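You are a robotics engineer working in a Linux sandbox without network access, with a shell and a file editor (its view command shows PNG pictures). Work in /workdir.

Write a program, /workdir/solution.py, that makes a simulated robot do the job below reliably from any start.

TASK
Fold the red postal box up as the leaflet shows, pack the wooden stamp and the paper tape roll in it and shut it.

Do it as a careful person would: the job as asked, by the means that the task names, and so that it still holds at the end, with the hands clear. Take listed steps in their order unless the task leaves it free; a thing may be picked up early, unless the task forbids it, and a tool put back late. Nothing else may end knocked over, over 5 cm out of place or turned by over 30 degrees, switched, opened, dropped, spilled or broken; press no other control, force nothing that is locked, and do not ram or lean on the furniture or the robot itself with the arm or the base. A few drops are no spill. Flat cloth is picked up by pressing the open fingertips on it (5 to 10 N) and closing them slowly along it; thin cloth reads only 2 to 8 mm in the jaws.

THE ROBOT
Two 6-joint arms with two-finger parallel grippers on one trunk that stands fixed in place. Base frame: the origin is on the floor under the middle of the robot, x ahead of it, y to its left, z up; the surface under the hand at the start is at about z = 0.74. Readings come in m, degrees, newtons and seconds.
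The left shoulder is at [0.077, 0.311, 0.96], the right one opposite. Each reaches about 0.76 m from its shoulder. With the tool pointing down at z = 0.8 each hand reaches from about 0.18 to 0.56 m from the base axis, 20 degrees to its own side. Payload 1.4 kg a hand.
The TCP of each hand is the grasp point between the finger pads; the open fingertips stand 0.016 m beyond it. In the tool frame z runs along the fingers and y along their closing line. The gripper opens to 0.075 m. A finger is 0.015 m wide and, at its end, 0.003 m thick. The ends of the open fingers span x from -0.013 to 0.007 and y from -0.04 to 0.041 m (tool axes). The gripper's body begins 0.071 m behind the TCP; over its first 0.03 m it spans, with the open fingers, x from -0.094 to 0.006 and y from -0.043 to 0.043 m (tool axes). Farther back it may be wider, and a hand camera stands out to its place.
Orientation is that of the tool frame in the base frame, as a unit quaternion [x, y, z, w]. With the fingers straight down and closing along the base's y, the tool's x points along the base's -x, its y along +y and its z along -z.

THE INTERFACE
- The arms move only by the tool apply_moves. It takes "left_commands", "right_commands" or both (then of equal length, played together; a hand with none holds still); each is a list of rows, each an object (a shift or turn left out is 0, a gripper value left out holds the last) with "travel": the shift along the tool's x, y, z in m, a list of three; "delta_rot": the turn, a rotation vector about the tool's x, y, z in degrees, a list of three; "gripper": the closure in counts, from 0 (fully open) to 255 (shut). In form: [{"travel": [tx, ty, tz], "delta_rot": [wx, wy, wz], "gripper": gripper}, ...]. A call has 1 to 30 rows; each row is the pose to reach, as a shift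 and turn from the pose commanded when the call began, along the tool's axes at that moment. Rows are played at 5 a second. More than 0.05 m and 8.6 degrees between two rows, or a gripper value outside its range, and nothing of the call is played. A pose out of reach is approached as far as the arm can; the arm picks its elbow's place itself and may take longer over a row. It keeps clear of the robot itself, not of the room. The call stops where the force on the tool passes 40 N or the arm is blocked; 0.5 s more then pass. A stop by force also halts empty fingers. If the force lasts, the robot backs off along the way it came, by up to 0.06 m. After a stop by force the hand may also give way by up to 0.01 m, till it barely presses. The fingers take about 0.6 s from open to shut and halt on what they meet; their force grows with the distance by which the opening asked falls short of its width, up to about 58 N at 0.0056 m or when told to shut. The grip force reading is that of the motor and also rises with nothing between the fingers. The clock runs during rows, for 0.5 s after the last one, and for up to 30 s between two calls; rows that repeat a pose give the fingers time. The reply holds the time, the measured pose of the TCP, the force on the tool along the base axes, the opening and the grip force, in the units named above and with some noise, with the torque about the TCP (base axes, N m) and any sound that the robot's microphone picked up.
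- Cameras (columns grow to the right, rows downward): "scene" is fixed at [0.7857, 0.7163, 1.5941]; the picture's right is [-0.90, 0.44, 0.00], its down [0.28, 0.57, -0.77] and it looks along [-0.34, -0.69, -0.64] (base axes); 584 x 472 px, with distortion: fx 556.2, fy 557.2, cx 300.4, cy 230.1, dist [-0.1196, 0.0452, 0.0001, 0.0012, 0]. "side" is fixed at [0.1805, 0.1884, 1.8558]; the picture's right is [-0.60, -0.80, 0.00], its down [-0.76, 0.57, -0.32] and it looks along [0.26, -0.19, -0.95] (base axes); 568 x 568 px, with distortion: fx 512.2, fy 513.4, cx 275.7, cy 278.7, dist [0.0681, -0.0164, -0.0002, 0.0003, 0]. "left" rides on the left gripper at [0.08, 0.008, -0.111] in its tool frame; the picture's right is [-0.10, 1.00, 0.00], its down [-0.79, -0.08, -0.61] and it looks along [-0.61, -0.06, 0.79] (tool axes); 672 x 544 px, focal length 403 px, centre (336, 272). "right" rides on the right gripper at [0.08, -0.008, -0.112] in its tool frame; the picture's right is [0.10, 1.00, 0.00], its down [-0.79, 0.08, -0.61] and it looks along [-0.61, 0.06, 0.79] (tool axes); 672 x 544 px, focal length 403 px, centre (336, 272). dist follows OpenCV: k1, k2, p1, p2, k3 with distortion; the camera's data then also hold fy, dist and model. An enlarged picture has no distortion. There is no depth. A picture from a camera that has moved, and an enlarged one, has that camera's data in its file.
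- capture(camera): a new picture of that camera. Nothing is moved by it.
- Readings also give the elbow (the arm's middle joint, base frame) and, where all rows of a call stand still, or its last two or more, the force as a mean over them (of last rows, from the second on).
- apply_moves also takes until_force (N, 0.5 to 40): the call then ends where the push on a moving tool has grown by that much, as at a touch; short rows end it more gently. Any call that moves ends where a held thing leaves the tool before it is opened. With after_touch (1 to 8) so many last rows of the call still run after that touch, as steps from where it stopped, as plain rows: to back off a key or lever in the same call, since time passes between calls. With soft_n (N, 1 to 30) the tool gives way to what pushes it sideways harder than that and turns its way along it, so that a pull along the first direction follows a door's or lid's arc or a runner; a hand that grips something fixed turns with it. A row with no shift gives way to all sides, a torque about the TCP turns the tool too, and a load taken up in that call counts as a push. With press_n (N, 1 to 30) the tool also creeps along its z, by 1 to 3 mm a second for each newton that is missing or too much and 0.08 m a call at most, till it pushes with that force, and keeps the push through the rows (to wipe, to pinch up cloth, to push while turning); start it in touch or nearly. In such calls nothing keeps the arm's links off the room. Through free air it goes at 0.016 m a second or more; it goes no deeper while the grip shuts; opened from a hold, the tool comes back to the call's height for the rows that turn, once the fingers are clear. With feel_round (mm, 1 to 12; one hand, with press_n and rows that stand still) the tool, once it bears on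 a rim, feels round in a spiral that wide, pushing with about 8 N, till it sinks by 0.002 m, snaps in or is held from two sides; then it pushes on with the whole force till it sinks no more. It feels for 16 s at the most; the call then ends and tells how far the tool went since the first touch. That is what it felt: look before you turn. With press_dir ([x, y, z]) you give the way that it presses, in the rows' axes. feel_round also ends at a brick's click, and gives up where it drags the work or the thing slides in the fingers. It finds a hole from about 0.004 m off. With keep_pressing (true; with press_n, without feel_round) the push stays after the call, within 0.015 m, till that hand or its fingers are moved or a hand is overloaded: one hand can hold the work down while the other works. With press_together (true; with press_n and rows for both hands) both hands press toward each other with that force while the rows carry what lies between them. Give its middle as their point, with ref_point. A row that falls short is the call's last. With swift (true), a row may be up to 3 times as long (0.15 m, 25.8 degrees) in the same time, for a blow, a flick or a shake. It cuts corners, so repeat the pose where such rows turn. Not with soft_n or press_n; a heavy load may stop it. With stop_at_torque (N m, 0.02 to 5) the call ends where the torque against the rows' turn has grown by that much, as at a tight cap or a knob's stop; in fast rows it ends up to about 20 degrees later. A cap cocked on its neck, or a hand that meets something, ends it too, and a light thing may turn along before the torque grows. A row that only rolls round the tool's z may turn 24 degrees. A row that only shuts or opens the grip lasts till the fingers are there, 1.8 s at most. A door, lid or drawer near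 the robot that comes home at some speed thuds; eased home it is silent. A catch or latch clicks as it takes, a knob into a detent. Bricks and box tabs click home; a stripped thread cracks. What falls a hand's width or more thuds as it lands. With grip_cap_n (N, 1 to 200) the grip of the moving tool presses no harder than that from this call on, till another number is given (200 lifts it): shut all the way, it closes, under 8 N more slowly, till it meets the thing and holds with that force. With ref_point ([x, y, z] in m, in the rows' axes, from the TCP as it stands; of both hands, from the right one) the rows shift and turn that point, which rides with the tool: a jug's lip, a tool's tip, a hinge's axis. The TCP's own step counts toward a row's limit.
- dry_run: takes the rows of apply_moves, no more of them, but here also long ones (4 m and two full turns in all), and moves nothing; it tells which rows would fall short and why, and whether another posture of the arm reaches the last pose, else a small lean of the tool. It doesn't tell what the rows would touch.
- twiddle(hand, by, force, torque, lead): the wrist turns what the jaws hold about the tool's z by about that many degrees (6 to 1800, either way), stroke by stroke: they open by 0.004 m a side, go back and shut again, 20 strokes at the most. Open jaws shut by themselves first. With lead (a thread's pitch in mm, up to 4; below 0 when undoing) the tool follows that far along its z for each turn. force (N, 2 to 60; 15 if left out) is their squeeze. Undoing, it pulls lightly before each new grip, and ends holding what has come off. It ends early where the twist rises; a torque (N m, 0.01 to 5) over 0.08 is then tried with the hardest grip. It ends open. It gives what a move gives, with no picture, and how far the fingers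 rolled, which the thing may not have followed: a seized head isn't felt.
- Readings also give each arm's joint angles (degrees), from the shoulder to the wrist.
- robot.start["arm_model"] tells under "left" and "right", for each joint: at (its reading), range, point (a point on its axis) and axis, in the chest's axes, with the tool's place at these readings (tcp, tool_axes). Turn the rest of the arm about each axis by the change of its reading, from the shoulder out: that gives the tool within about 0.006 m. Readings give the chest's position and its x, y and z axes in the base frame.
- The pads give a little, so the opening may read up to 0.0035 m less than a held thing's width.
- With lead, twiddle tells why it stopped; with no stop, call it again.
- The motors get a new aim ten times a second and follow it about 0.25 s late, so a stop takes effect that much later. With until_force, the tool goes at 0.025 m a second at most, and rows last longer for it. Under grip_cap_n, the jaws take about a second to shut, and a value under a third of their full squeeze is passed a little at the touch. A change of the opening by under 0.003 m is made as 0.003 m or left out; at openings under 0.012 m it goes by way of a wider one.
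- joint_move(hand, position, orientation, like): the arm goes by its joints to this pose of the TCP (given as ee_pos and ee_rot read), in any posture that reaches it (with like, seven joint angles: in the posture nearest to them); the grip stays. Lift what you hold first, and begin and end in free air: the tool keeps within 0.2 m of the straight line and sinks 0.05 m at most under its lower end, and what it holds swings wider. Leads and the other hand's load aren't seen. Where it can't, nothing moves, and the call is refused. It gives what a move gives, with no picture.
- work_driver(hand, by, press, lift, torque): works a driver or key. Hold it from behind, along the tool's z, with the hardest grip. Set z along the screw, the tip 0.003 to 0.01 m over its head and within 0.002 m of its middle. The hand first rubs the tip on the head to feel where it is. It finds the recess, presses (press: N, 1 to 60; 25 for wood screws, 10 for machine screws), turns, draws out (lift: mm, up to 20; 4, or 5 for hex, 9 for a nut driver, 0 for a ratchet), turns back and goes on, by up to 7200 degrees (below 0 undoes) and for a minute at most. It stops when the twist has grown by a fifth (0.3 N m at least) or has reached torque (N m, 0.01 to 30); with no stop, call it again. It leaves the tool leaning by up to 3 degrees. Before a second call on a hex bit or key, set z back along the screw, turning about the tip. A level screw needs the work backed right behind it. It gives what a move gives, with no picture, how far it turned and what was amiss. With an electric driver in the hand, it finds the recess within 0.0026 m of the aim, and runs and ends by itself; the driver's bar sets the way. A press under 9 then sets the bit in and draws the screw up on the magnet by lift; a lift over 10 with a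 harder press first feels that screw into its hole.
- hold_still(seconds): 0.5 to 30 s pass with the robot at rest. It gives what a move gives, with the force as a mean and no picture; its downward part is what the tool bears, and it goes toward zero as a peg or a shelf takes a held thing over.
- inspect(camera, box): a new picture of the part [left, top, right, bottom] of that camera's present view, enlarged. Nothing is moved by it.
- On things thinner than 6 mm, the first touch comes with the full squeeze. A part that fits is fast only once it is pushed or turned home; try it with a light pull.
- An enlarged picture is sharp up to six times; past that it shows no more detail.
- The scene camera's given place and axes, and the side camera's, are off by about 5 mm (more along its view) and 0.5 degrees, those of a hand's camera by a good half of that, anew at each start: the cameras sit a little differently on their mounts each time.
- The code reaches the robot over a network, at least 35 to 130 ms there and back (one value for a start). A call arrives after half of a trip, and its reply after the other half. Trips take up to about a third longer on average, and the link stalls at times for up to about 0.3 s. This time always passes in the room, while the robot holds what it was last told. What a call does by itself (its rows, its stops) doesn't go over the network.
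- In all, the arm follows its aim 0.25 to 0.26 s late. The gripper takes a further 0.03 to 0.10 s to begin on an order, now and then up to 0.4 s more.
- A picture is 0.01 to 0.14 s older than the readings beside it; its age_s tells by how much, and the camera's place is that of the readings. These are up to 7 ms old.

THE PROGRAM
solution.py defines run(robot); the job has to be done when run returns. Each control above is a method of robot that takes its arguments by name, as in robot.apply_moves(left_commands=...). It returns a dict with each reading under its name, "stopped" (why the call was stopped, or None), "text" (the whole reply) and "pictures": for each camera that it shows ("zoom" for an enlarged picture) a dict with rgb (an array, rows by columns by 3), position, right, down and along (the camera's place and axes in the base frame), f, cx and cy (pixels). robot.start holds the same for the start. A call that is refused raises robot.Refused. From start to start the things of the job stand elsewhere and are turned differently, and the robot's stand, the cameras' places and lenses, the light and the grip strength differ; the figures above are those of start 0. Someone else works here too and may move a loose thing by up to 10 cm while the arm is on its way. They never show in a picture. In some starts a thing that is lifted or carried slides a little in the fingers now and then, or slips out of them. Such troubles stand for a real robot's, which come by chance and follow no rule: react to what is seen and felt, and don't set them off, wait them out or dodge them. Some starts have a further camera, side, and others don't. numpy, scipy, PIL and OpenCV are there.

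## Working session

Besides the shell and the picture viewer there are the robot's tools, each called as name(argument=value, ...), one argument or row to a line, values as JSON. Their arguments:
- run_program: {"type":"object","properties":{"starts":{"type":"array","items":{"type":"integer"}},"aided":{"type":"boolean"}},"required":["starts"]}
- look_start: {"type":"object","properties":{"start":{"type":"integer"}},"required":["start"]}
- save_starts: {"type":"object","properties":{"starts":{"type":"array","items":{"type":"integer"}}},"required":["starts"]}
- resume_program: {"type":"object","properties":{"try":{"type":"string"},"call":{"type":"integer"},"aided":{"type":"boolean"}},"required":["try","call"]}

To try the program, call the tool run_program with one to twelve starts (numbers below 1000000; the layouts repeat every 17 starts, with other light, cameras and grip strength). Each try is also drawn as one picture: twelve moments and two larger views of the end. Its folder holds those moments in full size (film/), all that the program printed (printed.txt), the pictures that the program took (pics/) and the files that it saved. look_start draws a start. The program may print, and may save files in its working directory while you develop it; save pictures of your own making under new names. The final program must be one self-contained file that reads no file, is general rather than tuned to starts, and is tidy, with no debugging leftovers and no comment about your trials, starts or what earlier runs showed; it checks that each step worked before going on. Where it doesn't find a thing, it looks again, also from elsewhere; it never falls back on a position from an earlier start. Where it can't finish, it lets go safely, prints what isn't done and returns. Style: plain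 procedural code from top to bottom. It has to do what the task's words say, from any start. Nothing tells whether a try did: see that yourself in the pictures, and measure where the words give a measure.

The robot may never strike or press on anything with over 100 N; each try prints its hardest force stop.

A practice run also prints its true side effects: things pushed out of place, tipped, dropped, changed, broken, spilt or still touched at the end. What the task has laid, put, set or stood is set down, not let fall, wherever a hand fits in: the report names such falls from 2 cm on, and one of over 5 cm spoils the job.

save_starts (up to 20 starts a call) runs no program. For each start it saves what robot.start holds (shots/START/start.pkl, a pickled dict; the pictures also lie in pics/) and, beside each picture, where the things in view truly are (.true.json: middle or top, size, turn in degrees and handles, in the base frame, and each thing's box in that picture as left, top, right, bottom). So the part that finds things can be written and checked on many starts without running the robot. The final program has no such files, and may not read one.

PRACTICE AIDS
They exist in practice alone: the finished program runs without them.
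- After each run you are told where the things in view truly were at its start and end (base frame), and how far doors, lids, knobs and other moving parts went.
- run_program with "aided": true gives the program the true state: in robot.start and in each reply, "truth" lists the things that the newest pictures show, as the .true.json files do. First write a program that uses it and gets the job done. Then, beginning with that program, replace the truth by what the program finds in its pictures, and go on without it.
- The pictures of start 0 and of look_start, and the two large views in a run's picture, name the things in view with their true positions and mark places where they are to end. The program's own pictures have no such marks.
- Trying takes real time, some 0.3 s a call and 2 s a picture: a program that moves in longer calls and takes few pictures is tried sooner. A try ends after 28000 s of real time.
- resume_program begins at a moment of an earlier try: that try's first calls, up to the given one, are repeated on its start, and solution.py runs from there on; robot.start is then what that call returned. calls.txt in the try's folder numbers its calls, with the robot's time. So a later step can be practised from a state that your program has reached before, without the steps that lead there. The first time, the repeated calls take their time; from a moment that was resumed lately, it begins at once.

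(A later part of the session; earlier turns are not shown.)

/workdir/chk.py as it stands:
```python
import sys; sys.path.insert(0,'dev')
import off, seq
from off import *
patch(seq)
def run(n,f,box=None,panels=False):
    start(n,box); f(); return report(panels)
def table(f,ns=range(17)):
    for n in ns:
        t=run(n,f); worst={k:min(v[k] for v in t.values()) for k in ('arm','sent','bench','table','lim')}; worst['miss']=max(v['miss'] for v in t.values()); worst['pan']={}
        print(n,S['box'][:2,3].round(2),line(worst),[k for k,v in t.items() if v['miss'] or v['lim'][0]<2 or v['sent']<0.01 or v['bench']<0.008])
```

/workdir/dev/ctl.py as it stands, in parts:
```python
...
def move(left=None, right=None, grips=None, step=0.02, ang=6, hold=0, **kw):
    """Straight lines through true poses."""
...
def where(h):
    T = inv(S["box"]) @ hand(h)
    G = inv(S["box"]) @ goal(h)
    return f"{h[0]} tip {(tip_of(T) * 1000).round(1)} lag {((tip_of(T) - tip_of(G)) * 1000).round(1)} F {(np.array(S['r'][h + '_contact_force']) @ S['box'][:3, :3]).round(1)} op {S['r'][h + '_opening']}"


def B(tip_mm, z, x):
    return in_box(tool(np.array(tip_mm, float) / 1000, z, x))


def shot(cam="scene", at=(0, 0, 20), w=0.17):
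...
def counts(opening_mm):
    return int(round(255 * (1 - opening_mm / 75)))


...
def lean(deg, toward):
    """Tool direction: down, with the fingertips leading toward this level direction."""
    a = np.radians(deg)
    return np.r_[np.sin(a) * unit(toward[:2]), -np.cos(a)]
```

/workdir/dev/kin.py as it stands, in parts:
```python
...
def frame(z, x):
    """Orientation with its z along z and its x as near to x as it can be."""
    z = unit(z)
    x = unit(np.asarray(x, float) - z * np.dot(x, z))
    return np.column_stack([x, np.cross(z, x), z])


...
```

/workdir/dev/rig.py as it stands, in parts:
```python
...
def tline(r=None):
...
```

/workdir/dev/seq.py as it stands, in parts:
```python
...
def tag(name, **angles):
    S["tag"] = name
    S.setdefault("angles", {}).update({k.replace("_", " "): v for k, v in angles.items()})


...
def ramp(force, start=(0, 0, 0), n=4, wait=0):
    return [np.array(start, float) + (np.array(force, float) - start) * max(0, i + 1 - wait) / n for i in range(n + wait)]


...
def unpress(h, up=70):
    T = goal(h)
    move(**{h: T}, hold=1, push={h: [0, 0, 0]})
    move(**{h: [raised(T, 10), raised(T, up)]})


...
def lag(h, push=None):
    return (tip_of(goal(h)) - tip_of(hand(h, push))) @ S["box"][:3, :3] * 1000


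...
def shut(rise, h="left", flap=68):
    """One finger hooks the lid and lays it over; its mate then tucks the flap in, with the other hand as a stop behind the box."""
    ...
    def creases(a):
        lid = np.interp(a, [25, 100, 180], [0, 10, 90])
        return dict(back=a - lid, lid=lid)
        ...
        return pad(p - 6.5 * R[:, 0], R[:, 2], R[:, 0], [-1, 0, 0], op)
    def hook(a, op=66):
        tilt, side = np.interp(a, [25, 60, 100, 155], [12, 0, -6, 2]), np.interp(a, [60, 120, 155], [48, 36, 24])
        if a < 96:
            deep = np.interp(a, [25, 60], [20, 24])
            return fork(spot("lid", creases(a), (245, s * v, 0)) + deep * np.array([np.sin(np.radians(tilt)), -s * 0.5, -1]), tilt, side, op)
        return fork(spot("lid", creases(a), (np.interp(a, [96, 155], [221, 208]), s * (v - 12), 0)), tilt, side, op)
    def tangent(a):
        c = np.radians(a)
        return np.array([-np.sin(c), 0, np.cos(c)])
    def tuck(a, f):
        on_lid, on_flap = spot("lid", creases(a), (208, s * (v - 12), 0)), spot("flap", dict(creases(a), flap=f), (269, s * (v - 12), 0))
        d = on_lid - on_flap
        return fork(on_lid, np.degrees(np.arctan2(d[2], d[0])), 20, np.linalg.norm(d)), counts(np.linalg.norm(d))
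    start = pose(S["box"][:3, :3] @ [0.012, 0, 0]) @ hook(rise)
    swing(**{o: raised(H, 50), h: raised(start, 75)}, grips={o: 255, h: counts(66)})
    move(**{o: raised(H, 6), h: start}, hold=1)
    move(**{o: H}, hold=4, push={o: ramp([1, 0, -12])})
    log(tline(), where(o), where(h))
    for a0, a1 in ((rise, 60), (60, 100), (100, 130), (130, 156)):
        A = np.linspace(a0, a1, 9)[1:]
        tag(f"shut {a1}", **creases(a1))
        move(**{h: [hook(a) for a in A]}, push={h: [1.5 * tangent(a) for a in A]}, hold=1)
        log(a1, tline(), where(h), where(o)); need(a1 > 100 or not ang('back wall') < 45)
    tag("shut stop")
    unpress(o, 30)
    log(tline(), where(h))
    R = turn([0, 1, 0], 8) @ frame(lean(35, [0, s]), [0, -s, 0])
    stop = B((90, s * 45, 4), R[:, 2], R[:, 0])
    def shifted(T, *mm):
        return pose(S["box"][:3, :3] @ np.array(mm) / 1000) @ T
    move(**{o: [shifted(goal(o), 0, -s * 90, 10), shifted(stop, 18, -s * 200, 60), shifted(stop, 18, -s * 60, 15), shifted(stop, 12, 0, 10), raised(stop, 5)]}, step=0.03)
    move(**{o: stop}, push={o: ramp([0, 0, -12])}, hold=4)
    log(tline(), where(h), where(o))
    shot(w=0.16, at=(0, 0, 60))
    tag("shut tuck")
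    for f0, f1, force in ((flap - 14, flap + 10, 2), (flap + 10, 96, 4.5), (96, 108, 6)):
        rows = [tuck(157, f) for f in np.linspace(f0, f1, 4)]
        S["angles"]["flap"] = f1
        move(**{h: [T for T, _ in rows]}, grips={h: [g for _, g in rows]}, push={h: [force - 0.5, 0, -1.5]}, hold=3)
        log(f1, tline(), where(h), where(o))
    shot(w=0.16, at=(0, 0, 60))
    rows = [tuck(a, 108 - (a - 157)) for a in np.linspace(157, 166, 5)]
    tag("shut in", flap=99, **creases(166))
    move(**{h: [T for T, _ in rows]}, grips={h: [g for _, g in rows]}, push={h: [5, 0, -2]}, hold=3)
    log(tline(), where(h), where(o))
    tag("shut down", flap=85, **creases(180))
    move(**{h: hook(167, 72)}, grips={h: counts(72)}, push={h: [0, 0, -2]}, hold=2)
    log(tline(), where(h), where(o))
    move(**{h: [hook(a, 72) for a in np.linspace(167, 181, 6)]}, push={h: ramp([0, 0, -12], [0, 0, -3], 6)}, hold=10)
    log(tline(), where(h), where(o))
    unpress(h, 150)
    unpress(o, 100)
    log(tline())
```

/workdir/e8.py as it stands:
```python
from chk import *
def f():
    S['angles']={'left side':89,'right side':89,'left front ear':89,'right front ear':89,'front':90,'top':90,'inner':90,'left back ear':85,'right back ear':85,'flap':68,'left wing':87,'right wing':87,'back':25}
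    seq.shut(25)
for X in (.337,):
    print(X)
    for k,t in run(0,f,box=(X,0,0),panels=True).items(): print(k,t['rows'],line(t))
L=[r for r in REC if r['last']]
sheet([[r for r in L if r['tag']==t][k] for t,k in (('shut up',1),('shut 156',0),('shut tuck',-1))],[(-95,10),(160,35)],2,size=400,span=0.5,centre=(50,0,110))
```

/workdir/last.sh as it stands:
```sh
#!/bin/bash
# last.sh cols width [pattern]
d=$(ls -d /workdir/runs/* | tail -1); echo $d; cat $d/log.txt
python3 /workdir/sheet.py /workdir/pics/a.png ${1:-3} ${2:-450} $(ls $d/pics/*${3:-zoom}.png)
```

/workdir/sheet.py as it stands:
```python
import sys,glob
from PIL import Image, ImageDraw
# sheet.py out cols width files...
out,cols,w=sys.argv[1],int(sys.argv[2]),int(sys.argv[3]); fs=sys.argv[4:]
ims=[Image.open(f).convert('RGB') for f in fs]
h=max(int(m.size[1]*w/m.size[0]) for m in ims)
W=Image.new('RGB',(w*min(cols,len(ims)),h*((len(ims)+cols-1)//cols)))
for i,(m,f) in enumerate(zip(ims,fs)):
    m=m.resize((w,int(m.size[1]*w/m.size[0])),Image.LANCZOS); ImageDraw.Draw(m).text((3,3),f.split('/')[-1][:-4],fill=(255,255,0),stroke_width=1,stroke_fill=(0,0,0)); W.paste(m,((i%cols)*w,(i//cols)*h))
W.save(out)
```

View /workdir/pics/a.png

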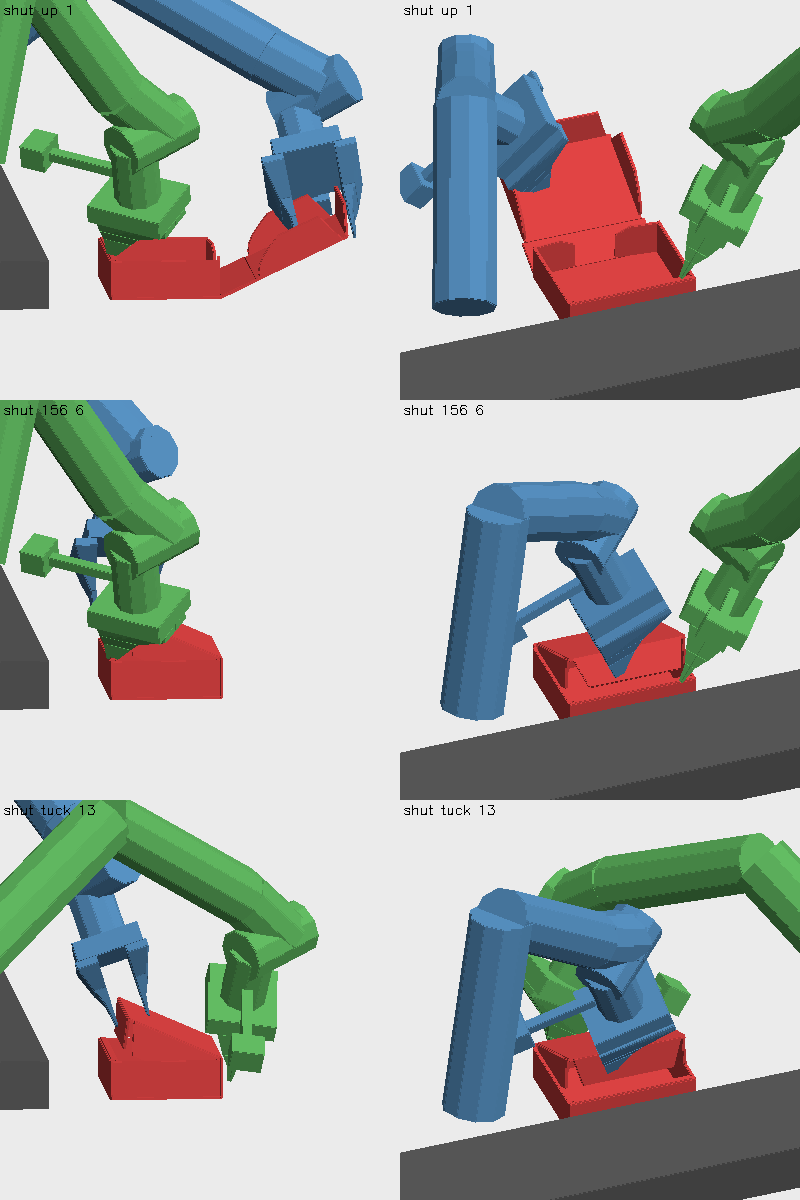

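```bash
cd /workdir; python3 - <<'E'
s=open('dev/seq.py').read()
s=s.replace('''(245, s * v, 0)) + deep * np.array([np.sin(np.radians(tilt)), -s * 0.5, -1])''','''(245, s * np.interp(a, [25, 96], [22, v]), 0)) + deep * np.array([np.sin(np.radians(tilt)), -s * 0.5, -1])''')
s=s.replace("deep = np.interp(a, [25, 60], [20, 24])","deep = np.interp(a, [25, 60], [16, 24])")
s=s.replace("np.interp(a, [60, 120, 155], [48, 36, 24])","np.interp(a, [60, 120, 155], [46, 36, 28])")
s=s.replace("np.degrees(np.arctan2(d[2], d[0])), 20,","np.degrees(np.arctan2(d[2], d[0])), 28,")
s=s.replace("frame(lean(35, [0, s]), [0, -s, 0])\n    stop = B((90, s * 45, 4)","frame(lean(42, [0, s]), [0, -s, 0])\n    stop = B((90, s * 50, 5)")
open('dev/seq.py','w').write(s)
E
python3 e8.py
```

```text
0.337
shut up 28 miss   0 lim  16r3 arm 142/142 bench  29 table  58 l:flap=4 l:lid=-1 r:front=0 r:top=-1 r:inner=-1 r:right front ear=2
shut 60 10 miss   0 lim  16r3 arm 107/118 bench  29 table  70 l:lid=-1 l:flap=-1 l:left wing=-1 r:front=0 r:top=-1 r:inner=-1 r:right front ear=2
shut 100 10 miss   0 lim  16r3 arm  98/113 bench  29 table  87 l:lid=-0 l:flap=-1 r:front=0 r:top=-1 r:inner=-1 r:right front ear=2
shut 130 10 miss   0 lim  16r3 arm  81/ 91 bench  29 table  87 l:lid=-0 l:flap=2 r:front=0 r:top=-1 r:inner=-1 r:right front ear=2
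shut 156 10 miss   0 lim  16r3 arm  47/ 67 bench  29 table  87 r:front=0 r:top=-1 r:inner=-1 r:right front ear=2 r:right wing=4 l:lid=-0
shut stop 48 miss   0 lim  17r3 arm  42/ 42 bench  53 table  19 l:lid=-0 r:front=0 r:top=-1 r:inner=-1 r:lid=4 r:flap=0 r:right front ear=2 r:right wing=4 r:back=4
shut tuck 24 miss   0 lim  26l3 arm  37/ 31 bench  81 table  19 l:lid=-1 l:flap=-1 r:back=4 r:lid=4
shut in 8 miss   0 lim  19l3 arm  70/ 40 bench  59 table  19 l:top=5 l:lid=0 l:flap=-1 r:back=4 r:lid=4
shut down 40 miss   0 lim  26l3 arm  35/ 35 bench  32 table  19 r:back=4 r:lid=5 l:lid=-1
```

```bash
cd /workdir; python3 - <<'E'
s=open('dev/seq.py').read()
s=s.replace("def hook(a, op=66):","def hook(a, op=74):").replace("grips={o: 255, h: counts(66)})","grips={o: 255, h: counts(74)})")
s=s.replace("[12, 0, -6, 2]","[2, -3, -6, 2]")
open('dev/seq.py','w').write(s)
E
python3 e8.py | head -3
```

```text
0.337
shut up 28 miss   0 lim  16r3 arm 143/143 bench  29 table  67 r:front=0 r:top=-1 r:inner=-1 r:right front ear=2
shut 60 10 miss   0 lim  16r3 arm 106/118 bench  29 table  78 l:lid=-1 l:flap=-1 l:left wing=-1 r:front=0 r:top=-1 r:inner=-1 r:right front ear=2
```

resume_program(
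  try="043_start0",
  call=205,
  aided=true,
)

```text
start 0: the program ran to its end; ended at 507 s after 27 calls; force stops 0; side effects: none; picture: runs/046_start0/film.png
truly, at the start (base frame, m): red postal box middle [0.389, -0.012, 0.741], turned -97.0 degrees; wooden stamp middle [0.374, 0.184, 0.749], turned -5.0 degrees; red postal box inside top [0.391, -0.012, 0.743], turned -97.0 degrees; paper tape roll middle [0.388, -0.258, 0.749], turned 84.0 degrees; red postal box right side middle [0.375, -0.117, 0.741], turned to -0.0 degrees (shut 90.0, open 0.0); red postal box right front ear middle [0.281, -0.104, 0.741], turned to -0.0 degrees (shut 90.0, open 0.0); red postal box right back ear middle [0.467, -0.128, 0.741], turned to 0.0 degrees (shut 90.0, open 0.0); red postal box front wall middle [0.296, 0.0, 0.741], turned to -0.0 degrees (shut 90.0, open 0.0); red postal box wall top middle [0.269, 0.003, 0.741], turned to -0.0 degrees (shut 90.0, open 0.0); red postal box back wall middle [0.481, -0.024, 0.741], turned to -0.0 degrees (shut 90.0, open 0.0); red postal box right lid wing middle [0.559, -0.13, 0.741], turned to 0.0 degrees (shut 90.0, open 0.0); red postal box inner wall middle [0.242, 0.007, 0.741], turned to 0.0 degrees (shut 90.0, open 0.0); red postal box lid middle [0.569, -0.035, 0.741], turned to 0.0 degrees (shut 90.0, open 0.0); red postal box left side middle [0.402, 0.093, 0.741], turned to -0.0 degrees (shut 90.0, open 0.0); red postal box left front ear middle [0.308, 0.105, 0.741], turned to -0.0 degrees (shut 90.0, open 0.0); red postal box left back ear middle [0.494, 0.081, 0.741], turned to 0.0 degrees (shut 90.0, open 0.0)
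truly, at the end (base frame, m): red postal box middle [0.256, -0.004, 0.741], turned -77.0 degrees; wooden stamp middle [0.374, 0.184, 0.749], turned -5.0 degrees; red postal box inside top [0.258, -0.003, 0.743], turned -77.0 degrees; paper tape roll middle [0.388, -0.258, 0.749], turned 84.0 degrees; red postal box left lid wing middle [0.32, 0.092, 0.846], turned to 86.4 degrees (shut 90.0, open 0.0); red postal box right side middle [0.275, -0.083, 0.766], turned to 89.1 degrees (shut 90.0, open 0.0); red postal box right lid wing middle [0.355, -0.059, 0.846], turned to 90.6 degrees (shut 90.0, open 0.0); red postal box left side middle [0.237, 0.076, 0.766], turned to 89.1 degrees (shut 90.0, open 0.0); red postal box left back ear middle [0.309, 0.065, 0.766], turned to 86.2 degrees (shut 90.0, open 0.0); red postal box right back ear middle [0.334, -0.042, 0.766], turned to 86.2 degrees (shut 90.0, open 0.0); red postal box lid flap middle [0.339, 0.016, 0.913], turned to 69.8 degrees (shut 90.0, open 0.0); red postal box lid middle [0.355, 0.02, 0.842], turned to 38.5 degrees (shut 90.0, open 0.0); red postal box wall top middle [0.192, -0.019, 0.79], turned to 87.7 degrees (shut 90.0, open 0.0); red postal box inner wall middle [0.195, -0.018, 0.766], turned to 91.4 degrees (shut 90.0, open 0.0); red postal box front wall middle [0.188, -0.02, 0.766], turned to 89.4 degrees (shut 90.0, open 0.0); red postal box back wall middle [0.338, 0.016, 0.76], turned to 49.9 degrees (shut 90.0, open 0.0)
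truly, parts that move: red postal box right side turns from 90 (shut) to 0 (open) degrees: -0 at the start, -0 to 89.1 on the way, 89.1 at the end; red postal box right front ear turns from 90 (shut) to 0 (open) degrees: -0 at the start, -0 to -0 on the way, -0 at the end; red postal box right back ear turns from 90 (shut) to 0 (open) degrees: 0 at the start, 0 to 90 on the way, 86.2 at the end; red postal box front wall turns from 90 (shut) to 0 (open) degrees: -0 at the start, -0 to 90.5 on the way, 89.4 at the end; red postal box wall top turns from 90 (shut) to 0 (open) degrees: -0 at the start, -0 to 87.8 on the way, 87.7 at the end; red postal box back wall turns from 90 (shut) to 0 (open) degrees: -0 at the start, -0 to 90.5 on the way, 49.9 at the end; red postal box right lid wing turns from 90 (shut) to 0 (open) degrees: 0 at the start, 0 to 90.9 on the way, 90.6 at the end; red postal box inner wall turns from 90 (shut) to 0 (open) degrees: 0 at the start, 0 to 91.6 on the way, 91.4 at the end
```

```bash
cd /workdir; ./last.sh 3 400 | sed 's/  */ /g' | cut -c1-240
```

```text
/workdir/runs/046_start0
[208] r tip [-65.6 -71.4 46.9] lag [ 0.4 -5.4 -3.1] F [-0.9 -2.7 17.7] op 0.0 l tip [202.9 9.5 63.3] lag [-1.7 0. 1.5] F [0.3 0.5 1.3] op 0.0738
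[209] 60 lid=5 Rbackear=86 backwall=53 Lbackear=86 l tip [123.6 11.6 139.8] lag [-0.1 -2.8 6.3] F [ 3.8 -1.1 1.4] op 0.0739 r tip [-65.5 -71.3 47. ] lag [ 0.5 -5.3 -3. ] F [ 0.4 -2.6 16.4] op 0.0
[210] 100 lid=8 Rbackear=90 Lbackear=90 backwall=90 l tip [ 12.4 22.4 159.8] lag [-3.9 -0.6 0.8] F [ 2. -0.4 -0.5] op 0.0739 r tip [-65.6 -71.2 47. ] lag [ 0.4 -5.2 -3. ] F [-0.1 -1.9 15.7] op 0.0
[211] 130 lid=34 l tip [-28.1 22.3 131.2] lag [ 0.5 -0.3 2.4] F [2.8 0.8 2.4] op 0.0739 r tip [-65.5 -71. 47. ] lag [ 0.5 -5. -3. ] F [-0.4 -1.6 15.5] op 0.0
[212] 156 lid=64 l tip [-52.9 24.4 87.3] lag [-2.6 2.1 -2. ] F [ 0.5 -0.1 2.8] op 0.0739 r tip [-65.5 -71. 47. ] lag [ 0.5 -5. -3. ] F [ 0.8 -1.1 15.3] op 0.0
[214] box=0.337,0.005,0,t0 lidflap=66 l tip [-53. 24.5 87.2] lag [-2.7 2.3 -2.1] F [-0.6 0.5 1.9] op 0.0739
[217] box=0.336,0.005,0,t0 l tip [-53.5 24.8 86.7] lag [-3.2 2.5 -2.6] F [-0.2 -0.8 2.1] op 0.0739 r tip [88.3 44. 0.4] lag [-1.7 -6. -4.6] F [ 1.8 0.7 14.6] op 0.0
[219] 78 box=0.346,0.003,1,t0 lidflap=77 lid=68 l tip [-35.9 24.2 86.2] lag [3. 1.9 0.6] F [ 0.2 -1.8 0.7] op 0.0498 r tip [88.4 43.9 0.4] lag [-1.6 -6.1 -4.6] F [ 1.2 -0.8 13.9] op 0.0
[220] 96 lidflap=102 lid=66 l tip [-28.2 24.8 87.9] lag [7.6 2.6 4.4] F [-0.9 0.1 0.7] op 0.0441 r tip [88.4 43.9 0.4] lag [-1.6 -6.1 -4.6] F [ 1.2 -0.9 13.2] op 0.0
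[221] 108 lidflap=119 l tip [-22.7 25.4 88.5] lag [10.7 3.1 5.7] F [-1.1 -0.6 0.6] op 0.0384 r tip [88.4 43.9 0.4] lag [-1.6 -6.1 -4.6] F [ 1.5 0.6 13.6] op 0.0
[223] lid=70 l tip [-25.6 24.3 72.6] lag [13.6 2. 6. ] F [-0.4 0.8 2.1] op 0.0417 r tip [88.4 43.9 0.4] lag [-1.6 -6.1 -4.6] F [ 1.9 0.9 13.7] op 0.0
[224] box=0.343,0.001,2,t0 backwall=85 lidflap=66 lid=59 l tip [-28.7 21.3 88.8] lag [26.5 -1. 15.9] F [-3.4 3.7 8.7] op 0.0734 r tip [88.4 43.9 0.4] lag [-1.6 -6.1 -4.6] F [ 1.2 0. 13.2] op 0.0
[225] box=0.343,0.000,2,t1 backwall=83 lidflap=64 lid=66 l tip [-31.7 23.3 74.4] lag [27. 1. 23.5] F [-10.4 6.6 25.8] op 0.0745 r tip [90.6 43.9 0.1] lag [ 0.6 -6.1 -4.9] F [ 3.1 -0.8 11.6] op 0.0
[227] STOPPED stopped in row 4 (left hand): the held thing left the tool; the commanded pose is now the 
[229] box=0.278,-0.003,6,t0 lidflap=70 lid=49 Lbackear=88 backwall=69 Rbackear=88
[230] box=0.256,-0.004,13,t0 Lbackear=86 Rbackear=86 lid=38 backwall=50
[232] 
```

View /workdir/pics/a.png

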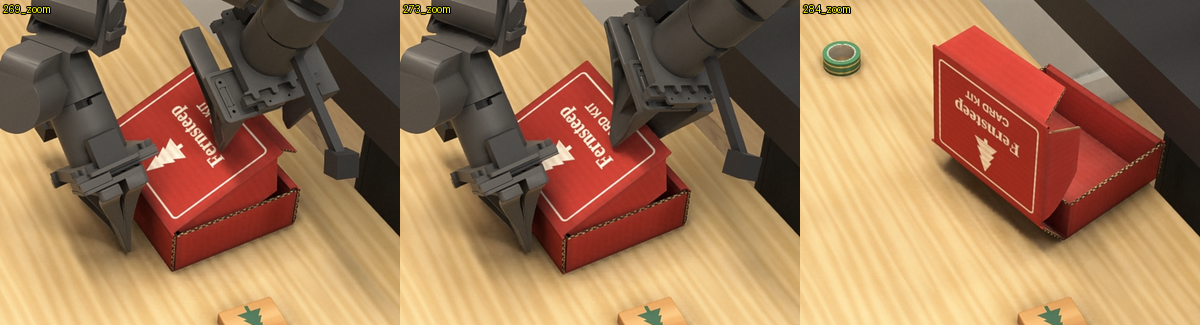

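```bash
cd /workdir; python3 - <<'E'
s=open('dev/seq.py').read()
s=s.replace("stop = B((90, s * 50, 5)","stop = B((82, s * 50, 5)")
i=s.index('    shot(w=0.16, at=(0, 0, 60))\n    tag("shut tuck")')
s=s[:i]+'''    tag("shut tuck")
    def fork_to(rows, force, hold=2):
        rows = [tuck(a, f) for a, f in rows]
        move(**{h: [T for T, _ in rows]}, grips={h: [g for _, g in rows]}, push={h: force}, hold=hold)
        log(force, tline(), where(h), lag(h, np.array(force, float)).round(1))
    fork_to([(157, f) for f in np.linspace(flap - 14, flap + 10, 4)], [1, 0, -1.5])
    fork_to([(157, f) for f in np.linspace(flap + 10, 104, 4)], [3, 0, -1.5])
    tag("shut in", flap=99, **creases(166))
    fork_to([(a, 104 - (a - 157) / 2) for a in np.linspace(157, 167, 5)], [3, 0, -4])
    for down in (5.5, 7, 8.5):
        if lag(h)[2] > -1.5:
            break
        fork_to([(167, 99)], [3, 0, -down])
    shot(w=0.16, at=(0, 0, 60))
    tag("shut down", flap=85, **creases(180))
    move(**{h: hook(168)}, grips={h: counts(74)}, push={h: [0, 0, -4]}, hold=2)
    log(tline(), where(h), where(o))
    move(**{h: [hook(a) for a in np.linspace(168, 181, 6)]}, push={h: ramp([0, 0, -12], [0, 0, -4], 6)}, hold=10)
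    log(tline(), where(h), where(o))
    unpress(h, 150)
    unpress(o, 100)
    log(tline())
'''
open('dev/seq.py','w').write(s)
E
```

```text
(no output)
```

resume_program(
  try="043_start0",
  call=205,
  aided=true,
)

```text
start 0: the program ran to its end; ended at 505 s after 25 calls; force stops 0; side effects: none; picture: runs/047_start0/film.png
truly, at the start (base frame, m): red postal box middle [0.389, -0.012, 0.741], turned -97.0 degrees; wooden stamp middle [0.374, 0.184, 0.749], turned -5.0 degrees; red postal box inside top [0.391, -0.012, 0.743], turned -97.0 degrees; paper tape roll middle [0.388, -0.258, 0.749], turned 84.0 degrees; red postal box right side middle [0.375, -0.117, 0.741], turned to -0.0 degrees (shut 90.0, open 0.0); red postal box right front ear middle [0.281, -0.104, 0.741], turned to -0.0 degrees (shut 90.0, open 0.0); red postal box right back ear middle [0.467, -0.128, 0.741], turned to 0.0 degrees (shut 90.0, open 0.0); red postal box front wall middle [0.296, 0.0, 0.741], turned to -0.0 degrees (shut 90.0, open 0.0); red postal box wall top middle [0.269, 0.003, 0.741], turned to -0.0 degrees (shut 90.0, open 0.0); red postal box back wall middle [0.481, -0.024, 0.741], turned to -0.0 degrees (shut 90.0, open 0.0); red postal box right lid wing middle [0.559, -0.13, 0.741], turned to 0.0 degrees (shut 90.0, open 0.0); red postal box inner wall middle [0.242, 0.007, 0.741], turned to 0.0 degrees (shut 90.0, open 0.0); red postal box lid middle [0.569, -0.035, 0.741], turned to 0.0 degrees (shut 90.0, open 0.0); red postal box left side middle [0.402, 0.093, 0.741], turned to -0.0 degrees (shut 90.0, open 0.0); red postal box left front ear middle [0.308, 0.105, 0.741], turned to -0.0 degrees (shut 90.0, open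 0.0); red postal box left back ear middle [0.494, 0.081, 0.741], turned to 0.0 degrees (shut 90.0, open 0.0)
truly, at the end (base frame, m): red postal box middle [0.304, 0.015, 0.741], turned -90.0 degrees; wooden stamp middle [0.374, 0.184, 0.749], turned -5.0 degrees; red postal box inside top [0.306, 0.015, 0.743], turned -90.0 degrees; paper tape roll middle [0.388, -0.258, 0.749], turned 84.0 degrees; red postal box left side middle [0.304, 0.096, 0.766], turned to 89.1 degrees (shut 90.0, open 0.0); red postal box left lid wing middle [0.308, 0.092, 0.773], turned to 87.6 degrees (shut 90.0, open 0.0); red postal box right side middle [0.305, -0.067, 0.766], turned to 89.1 degrees (shut 90.0, open 0.0); red postal box right lid wing middle [0.309, -0.062, 0.773], turned to 90.8 degrees (shut 90.0, open 0.0); red postal box left back ear middle [0.37, 0.07, 0.766], turned to 89.4 degrees (shut 90.0, open 0.0); red postal box right back ear middle [0.371, -0.04, 0.766], turned to 89.4 degrees (shut 90.0, open 0.0); red postal box lid middle [0.312, 0.015, 0.791], turned to 91.2 degrees (shut 90.0, open 0.0); red postal box wall top middle [0.238, 0.014, 0.79], turned to 87.8 degrees (shut 90.0, open 0.0); red postal box lid flap middle [0.247, 0.014, 0.773], turned to 88.1 degrees (shut 90.0, open 0.0); red postal box inner wall middle [0.242, 0.014, 0.766], turned to 91.4 degrees (shut 90.0, open 0.0); red postal box front wall middle [0.235, 0.014, 0.766], turned to 89.4 degrees (shut 90.0, open 0.0); red postal box back wall middle [0.375, 0.015, 0.766], turned to 87.2 degrees (shut 90.0, open 0.0)
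truly, parts that move: red postal box right side turns from 90 (shut) to 0 (open) degrees: -0 at the start, -0 to 89.1 on the way, 89.1 at the end; red postal box right front ear turns from 90 (shut) to 0 (open) degrees: -0 at the start, -0 to -0 on the way, -0 at the end; red postal box right back ear turns from 90 (shut) to 0 (open) degrees: 0 at the start, 0 to 90 on the way, 89.4 at the end; red postal box front wall turns from 90 (shut) to 0 (open) degrees: -0 at the start, -0 to 90.6 on the way, 89.4 at the end; red postal box wall top turns from 90 (shut) to 0 (open) degrees: -0 at the start, -0 to 87.8 on the way, 87.8 at the end; red postal box back wall turns from 90 (shut) to 0 (open) degrees: -0 at the start, -0 to 90.5 on the way, 87.2 at the end; red postal box right lid wing turns from 90 (shut) to 0 (open) degrees: 0 at the start, 0 to 90.9 on the way, 90.8 at the end; red postal box inner wall turns from 90 (shut) to 0 (open) degrees: 0 at the start, 0 to 91.6 on the way, 91.4 at the end
```

```bash
cd /workdir; ./last.sh 3 400 | sed 's/  */ /g' | cut -c1-240 | tail -15
```

```text
[208] r tip [-65.9 -71. 47.1] lag [ 0.1 -5. -2.9] F [-0.9 -2. 16.6] op 0.0 l tip [202.3 9.2 63.6] lag [-2.2 -0.3 1.7] F [-0.5 0.8 1.3] op 0.0738
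[209] 60 lid=5 Rbackear=87 backwall=53 Lbackear=87 l tip [123.4 11.5 139.9] lag [-0.2 -2.8 6.4] F [ 4.4 -0.9 -0.7] op 0.0739 r tip [-65.9 -70.9 47.1] lag [ 0.1 -4.9 -2.9] F [-0.3 -1.2 16.1] op 0.0
[210] 100 lid=8 Rbackear=90 Lbackear=90 backwall=90 l tip [ 12.7 22.2 159.5] lag [-3.6 -0.8 0.5] F [ 2.9 -0.7 0.8] op 0.0739 r tip [-65.9 -70.8 47.1] lag [ 0.1 -4.8 -2.9] F [ 0.3 -2.2 14.7] op 0.0
[211] 130 lid=35 l tip [-28.6 22.4 130.7] lag [-0. -0.2 2. ] F [ 4. -1.8 1.5] op 0.0739 r tip [-65.8 -70.8 47.1] lag [ 0.2 -4.8 -2.9] F [-0.5 -2. 15.9] op 0.0
[212] 156 lid=63 l tip [-51.8 24.3 88.1] lag [-1.5 2. -1.2] F [ 0.4 -0.1 2.3] op 0.0739 r tip [-65.8 -70.7 47.1] lag [ 0.2 -4.7 -2.9] F [-0.2 -1.6 14.6] op 0.0
[214] box=0.337,0.005,0,t0 lidflap=66 l tip [-51.9 24.4 88. ] lag [-1.5 2.1 -1.3] F [0.6 1.2 1.6] op 0.0739
[217] box=0.336,0.005,0,t0 l tip [-52.3 24.7 87.3] lag [-1.9 2.4 -2. ] F [-0.1 -0.3 2.8] op 0.0739 r tip [79.6 42.7 0.2] lag [-2.4 -7.3 -4.8] F [ 0.6 0.7 14.3] op 0.0
[218] [1, 0, -1.5] box=0.338,0.004,1,t0 lidflap=82 lid=68 l tip [-41.6 25.1 84.2] lag [-2.7 2.8 -1.4] F [ 0.5 -1.1 1.5] op 0.0499 [ 3. -2.7 1.5]
[219] [3, 0, -1.5] lidflap=106 l tip [-37.3 26.5 82.5] lag [-3.1 4.3 -0.6] F [-1.6 -1.5 1. ] op 0.041 [ 3.8 -3.7 0.7]
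[220] [3, 0, -4] box=0.338,0.008,-2,t0 lidflap=100 lid=80 l tip [-41.2 33.6 59.3] lag [-1.7 11.4 -5.4] F [-2.1 0.4 4.9] op 0.0438 [ 2.3 -11.2 5.8]
[222] box=0.308,0.011,0,t0 lidflap=93 backwall=86 l tip [-58.2 31.8 64.6] lag [-1.7 9.5 -6.8] F [0. 0.4 1.2] op 0.0739 r tip [79.5 42.7 0.2] lag [-2.5 -7.3 -4.8] F [ 0.9 -1.1 14.5] op 0.0
[223] box=0.304,0.016,0,t0 lid=91 backwall=88 lidflap=89 l tip [-68.5 36.4 50.5] lag [-8.9 14.1 -0.3] F [ 1.9 2.9 19.5] op 0.0737 r tip [79.6 42.7 0.1] lag [-2.4 -7.3 -4.9] F [-0.3 -0.1 13.8] op 0.0
[227] box=0.304,0.015,0,t0
[228] 
[230] 
```

View /workdir/pics/a.png

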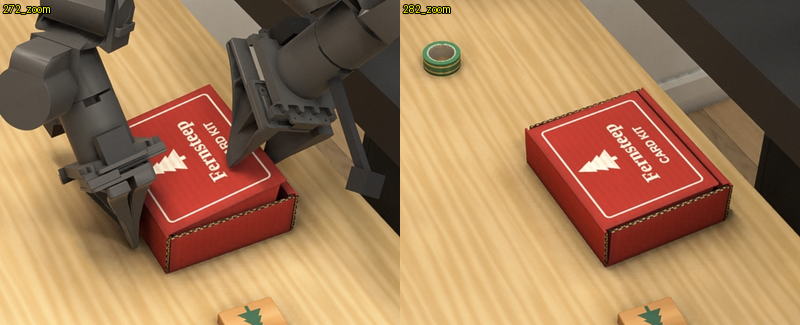

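```bash
cd /workdir
cp dev/seq.py dev/seq_047.bak
```

```text
(no output)
```

```bash
cd /workdir; cat > solution.py <<'E'
import time
def run(robot):
    t=time.time(); out=[round(t%10000)]
    robot.hold_still(seconds=20); out.append(round(time.time()-t,1))
    robot.capture(camera='left'); out.append(round(time.time()-t,1))
    r=robot.inspect(camera='left',box=[0,0,671,543]); out.append(round(time.time()-t,1))
    robot.inspect(camera='scene',box=[100,100,300,300]); out.append(round(time.time()-t,1))
    print(out,r['pictures']['zoom']['rgb'].shape)
E
cat top.py; nproc; free -g | head -2
```

```text
import sys; sys.path.insert(0,'dev')
from ctl import *
def top(pic,z=0.74,mm=2.4,x0=0.0,x1=0.9,y0=-0.5,y1=0.5):
    xs=np.arange(x1,x0,-mm/1000); ys=np.arange(y1,y0,-mm/1000)
    P=np.stack([*np.meshgrid(xs,ys,indexing='ij'),np.full((len(xs),len(ys)),z)],-1)
    im=sample(pic['rgb'],project(pic,apply(inv(camera_pose(pic)),P)))[...,::-1].copy()
    for x in np.arange(0.1,0.9,0.1): cv2.line(im,(0,int((x1-x)/mm*1000)),(8,int((x1-x)/mm*1000)),(0,255,255),2)
    return im
if __name__=='__main__':
    ims=[]
    for n in (14,1,3,7,11,8,16,12,5,4,9,15):
        st=pickle.load(open(f'shots/{n}/start.pkl','rb'))
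        im=top(st['pictures']['side']); cv2.putText(im,str(n),(10,20),0,0.7,(0,255,255),2); ims.append(im)
    cv2.imwrite('pics/a.png',np.vstack([np.hstack(ims[i:i+4]) for i in range(0,12,4)]))
2
               total        used        free      shared  buff/cache   available
Mem:               3           0           3           0           0           3
```

run_program(
  starts=[0,0,0,0,0,0],
)

```text
start 0: the program ran to its end; ended at 21 s after 4 calls; force stops 0; side effects: none; picture: runs/048_start0/film.png
truly, at the start (base frame, m): red postal box middle [0.389, -0.012, 0.741], turned -97.0 degrees; wooden stamp middle [0.374, 0.184, 0.749], turned -5.0 degrees; red postal box inside top [0.391, -0.012, 0.743], turned -97.0 degrees; paper tape roll middle [0.388, -0.258, 0.749], turned 84.0 degrees; red postal box right side middle [0.375, -0.117, 0.741], turned to -0.0 degrees (shut 90.0, open 0.0); red postal box right front ear middle [0.281, -0.104, 0.741], turned to -0.0 degrees (shut 90.0, open 0.0); red postal box right back ear middle [0.467, -0.128, 0.741], turned to 0.0 degrees (shut 90.0, open 0.0); red postal box front wall middle [0.296, 0.0, 0.741], turned to -0.0 degrees (shut 90.0, open 0.0); red postal box wall top middle [0.269, 0.003, 0.741], turned to -0.0 degrees (shut 90.0, open 0.0); red postal box back wall middle [0.481, -0.024, 0.741], turned to -0.0 degrees (shut 90.0, open 0.0); red postal box right lid wing middle [0.559, -0.13, 0.741], turned to 0.0 degrees (shut 90.0, open 0.0); red postal box inner wall middle [0.242, 0.007, 0.741], turned to 0.0 degrees (shut 90.0, open 0.0); red postal box lid middle [0.569, -0.035, 0.741], turned to 0.0 degrees (shut 90.0, open 0.0); red postal box left side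 middle [0.402, 0.093, 0.741], turned to -0.0 degrees (shut 90.0, open 0.0); red postal box left front ear middle [0.308, 0.105, 0.741], turned to -0.0 degrees (shut 90.0, open 0.0); red postal box left back ear middle [0.494, 0.081, 0.741], turned to 0.0 degrees (shut 90.0, open 0.0)
truly, at the end (base frame, m): red postal box middle [0.389, -0.012, 0.741], turned -97.0 degrees; wooden stamp middle [0.374, 0.184, 0.749], turned -5.0 degrees; red postal box inside top [0.391, -0.012, 0.743], turned -97.0 degrees; paper tape roll middle [0.388, -0.258, 0.749], turned 84.0 degrees; red postal box right side middle [0.375, -0.117, 0.741], turned to -0.0 degrees (shut 90.0, open 0.0); red postal box right front ear middle [0.281, -0.104, 0.741], turned to -0.0 degrees (shut 90.0, open 0.0); red postal box right back ear middle [0.467, -0.128, 0.741], turned to 0.0 degrees (shut 90.0, open 0.0); red postal box front wall middle [0.296, 0.0, 0.741], turned to -0.0 degrees (shut 90.0, open 0.0); red postal box wall top middle [0.269, 0.003, 0.741], turned to -0.0 degrees (shut 90.0, open 0.0); red postal box back wall middle [0.481, -0.024, 0.741], turned to -0.0 degrees (shut 90.0, open 0.0); red postal box right lid wing middle [0.559, -0.13, 0.741], turned to 0.0 degrees (shut 90.0, open 0.0); red postal box inner wall middle [0.242, 0.007, 0.741], turned to 0.0 degrees (shut 90.0, open 0.0); red postal box lid middle [0.569, -0.035, 0.741], turned to 0.0 degrees (shut 90.0, open 0.0); red postal box left side middle [0.402, 0.093, 0.741], turned to -0.0 degrees (shut 90.0, open 0.0); red postal box left front ear middle [0.308, 0.105, 0.741], turned to -0.0 degrees (shut 90.0, open 0.0); red postal box left back ear middle [0.494, 0.081, 0.741], turned to 0.0 degrees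 (shut 90.0, open 0.0)
truly, parts that move: red postal box right side turns from 90 (shut) to 0 (open) degrees: -0 at the start, -0 to -0 on the way, -0 at the end; red postal box right front ear turns from 90 (shut) to 0 (open) degrees: -0 at the start, -0 to -0 on the way, -0 at the end; red postal box right back ear turns from 90 (shut) to 0 (open) degrees: 0 at the start, 0 to 0 on the way, 0 at the end; red postal box front wall turns from 90 (shut) to 0 (open) degrees: -0 at the start, -0 to -0 on the way, -0 at the end; red postal box wall top turns from 90 (shut) to 0 (open) degrees: -0 at the start, -0 to -0 on the way, -0 at the end; red postal box back wall turns from 90 (shut) to 0 (open) degrees: -0 at the start, -0 to -0 on the way, -0 at the end; red postal box right lid wing turns from 90 (shut) to 0 (open) degrees: 0 at the start, 0 to 0 on the way, 0 at the end; red postal box inner wall turns from 90 (shut) to 0 (open) degrees: 0 at the start, 0 to 0 on the way, 0 at the end
[5678, 8.5, 11.2, 13.7, 15.7] (544, 672, 3)
```

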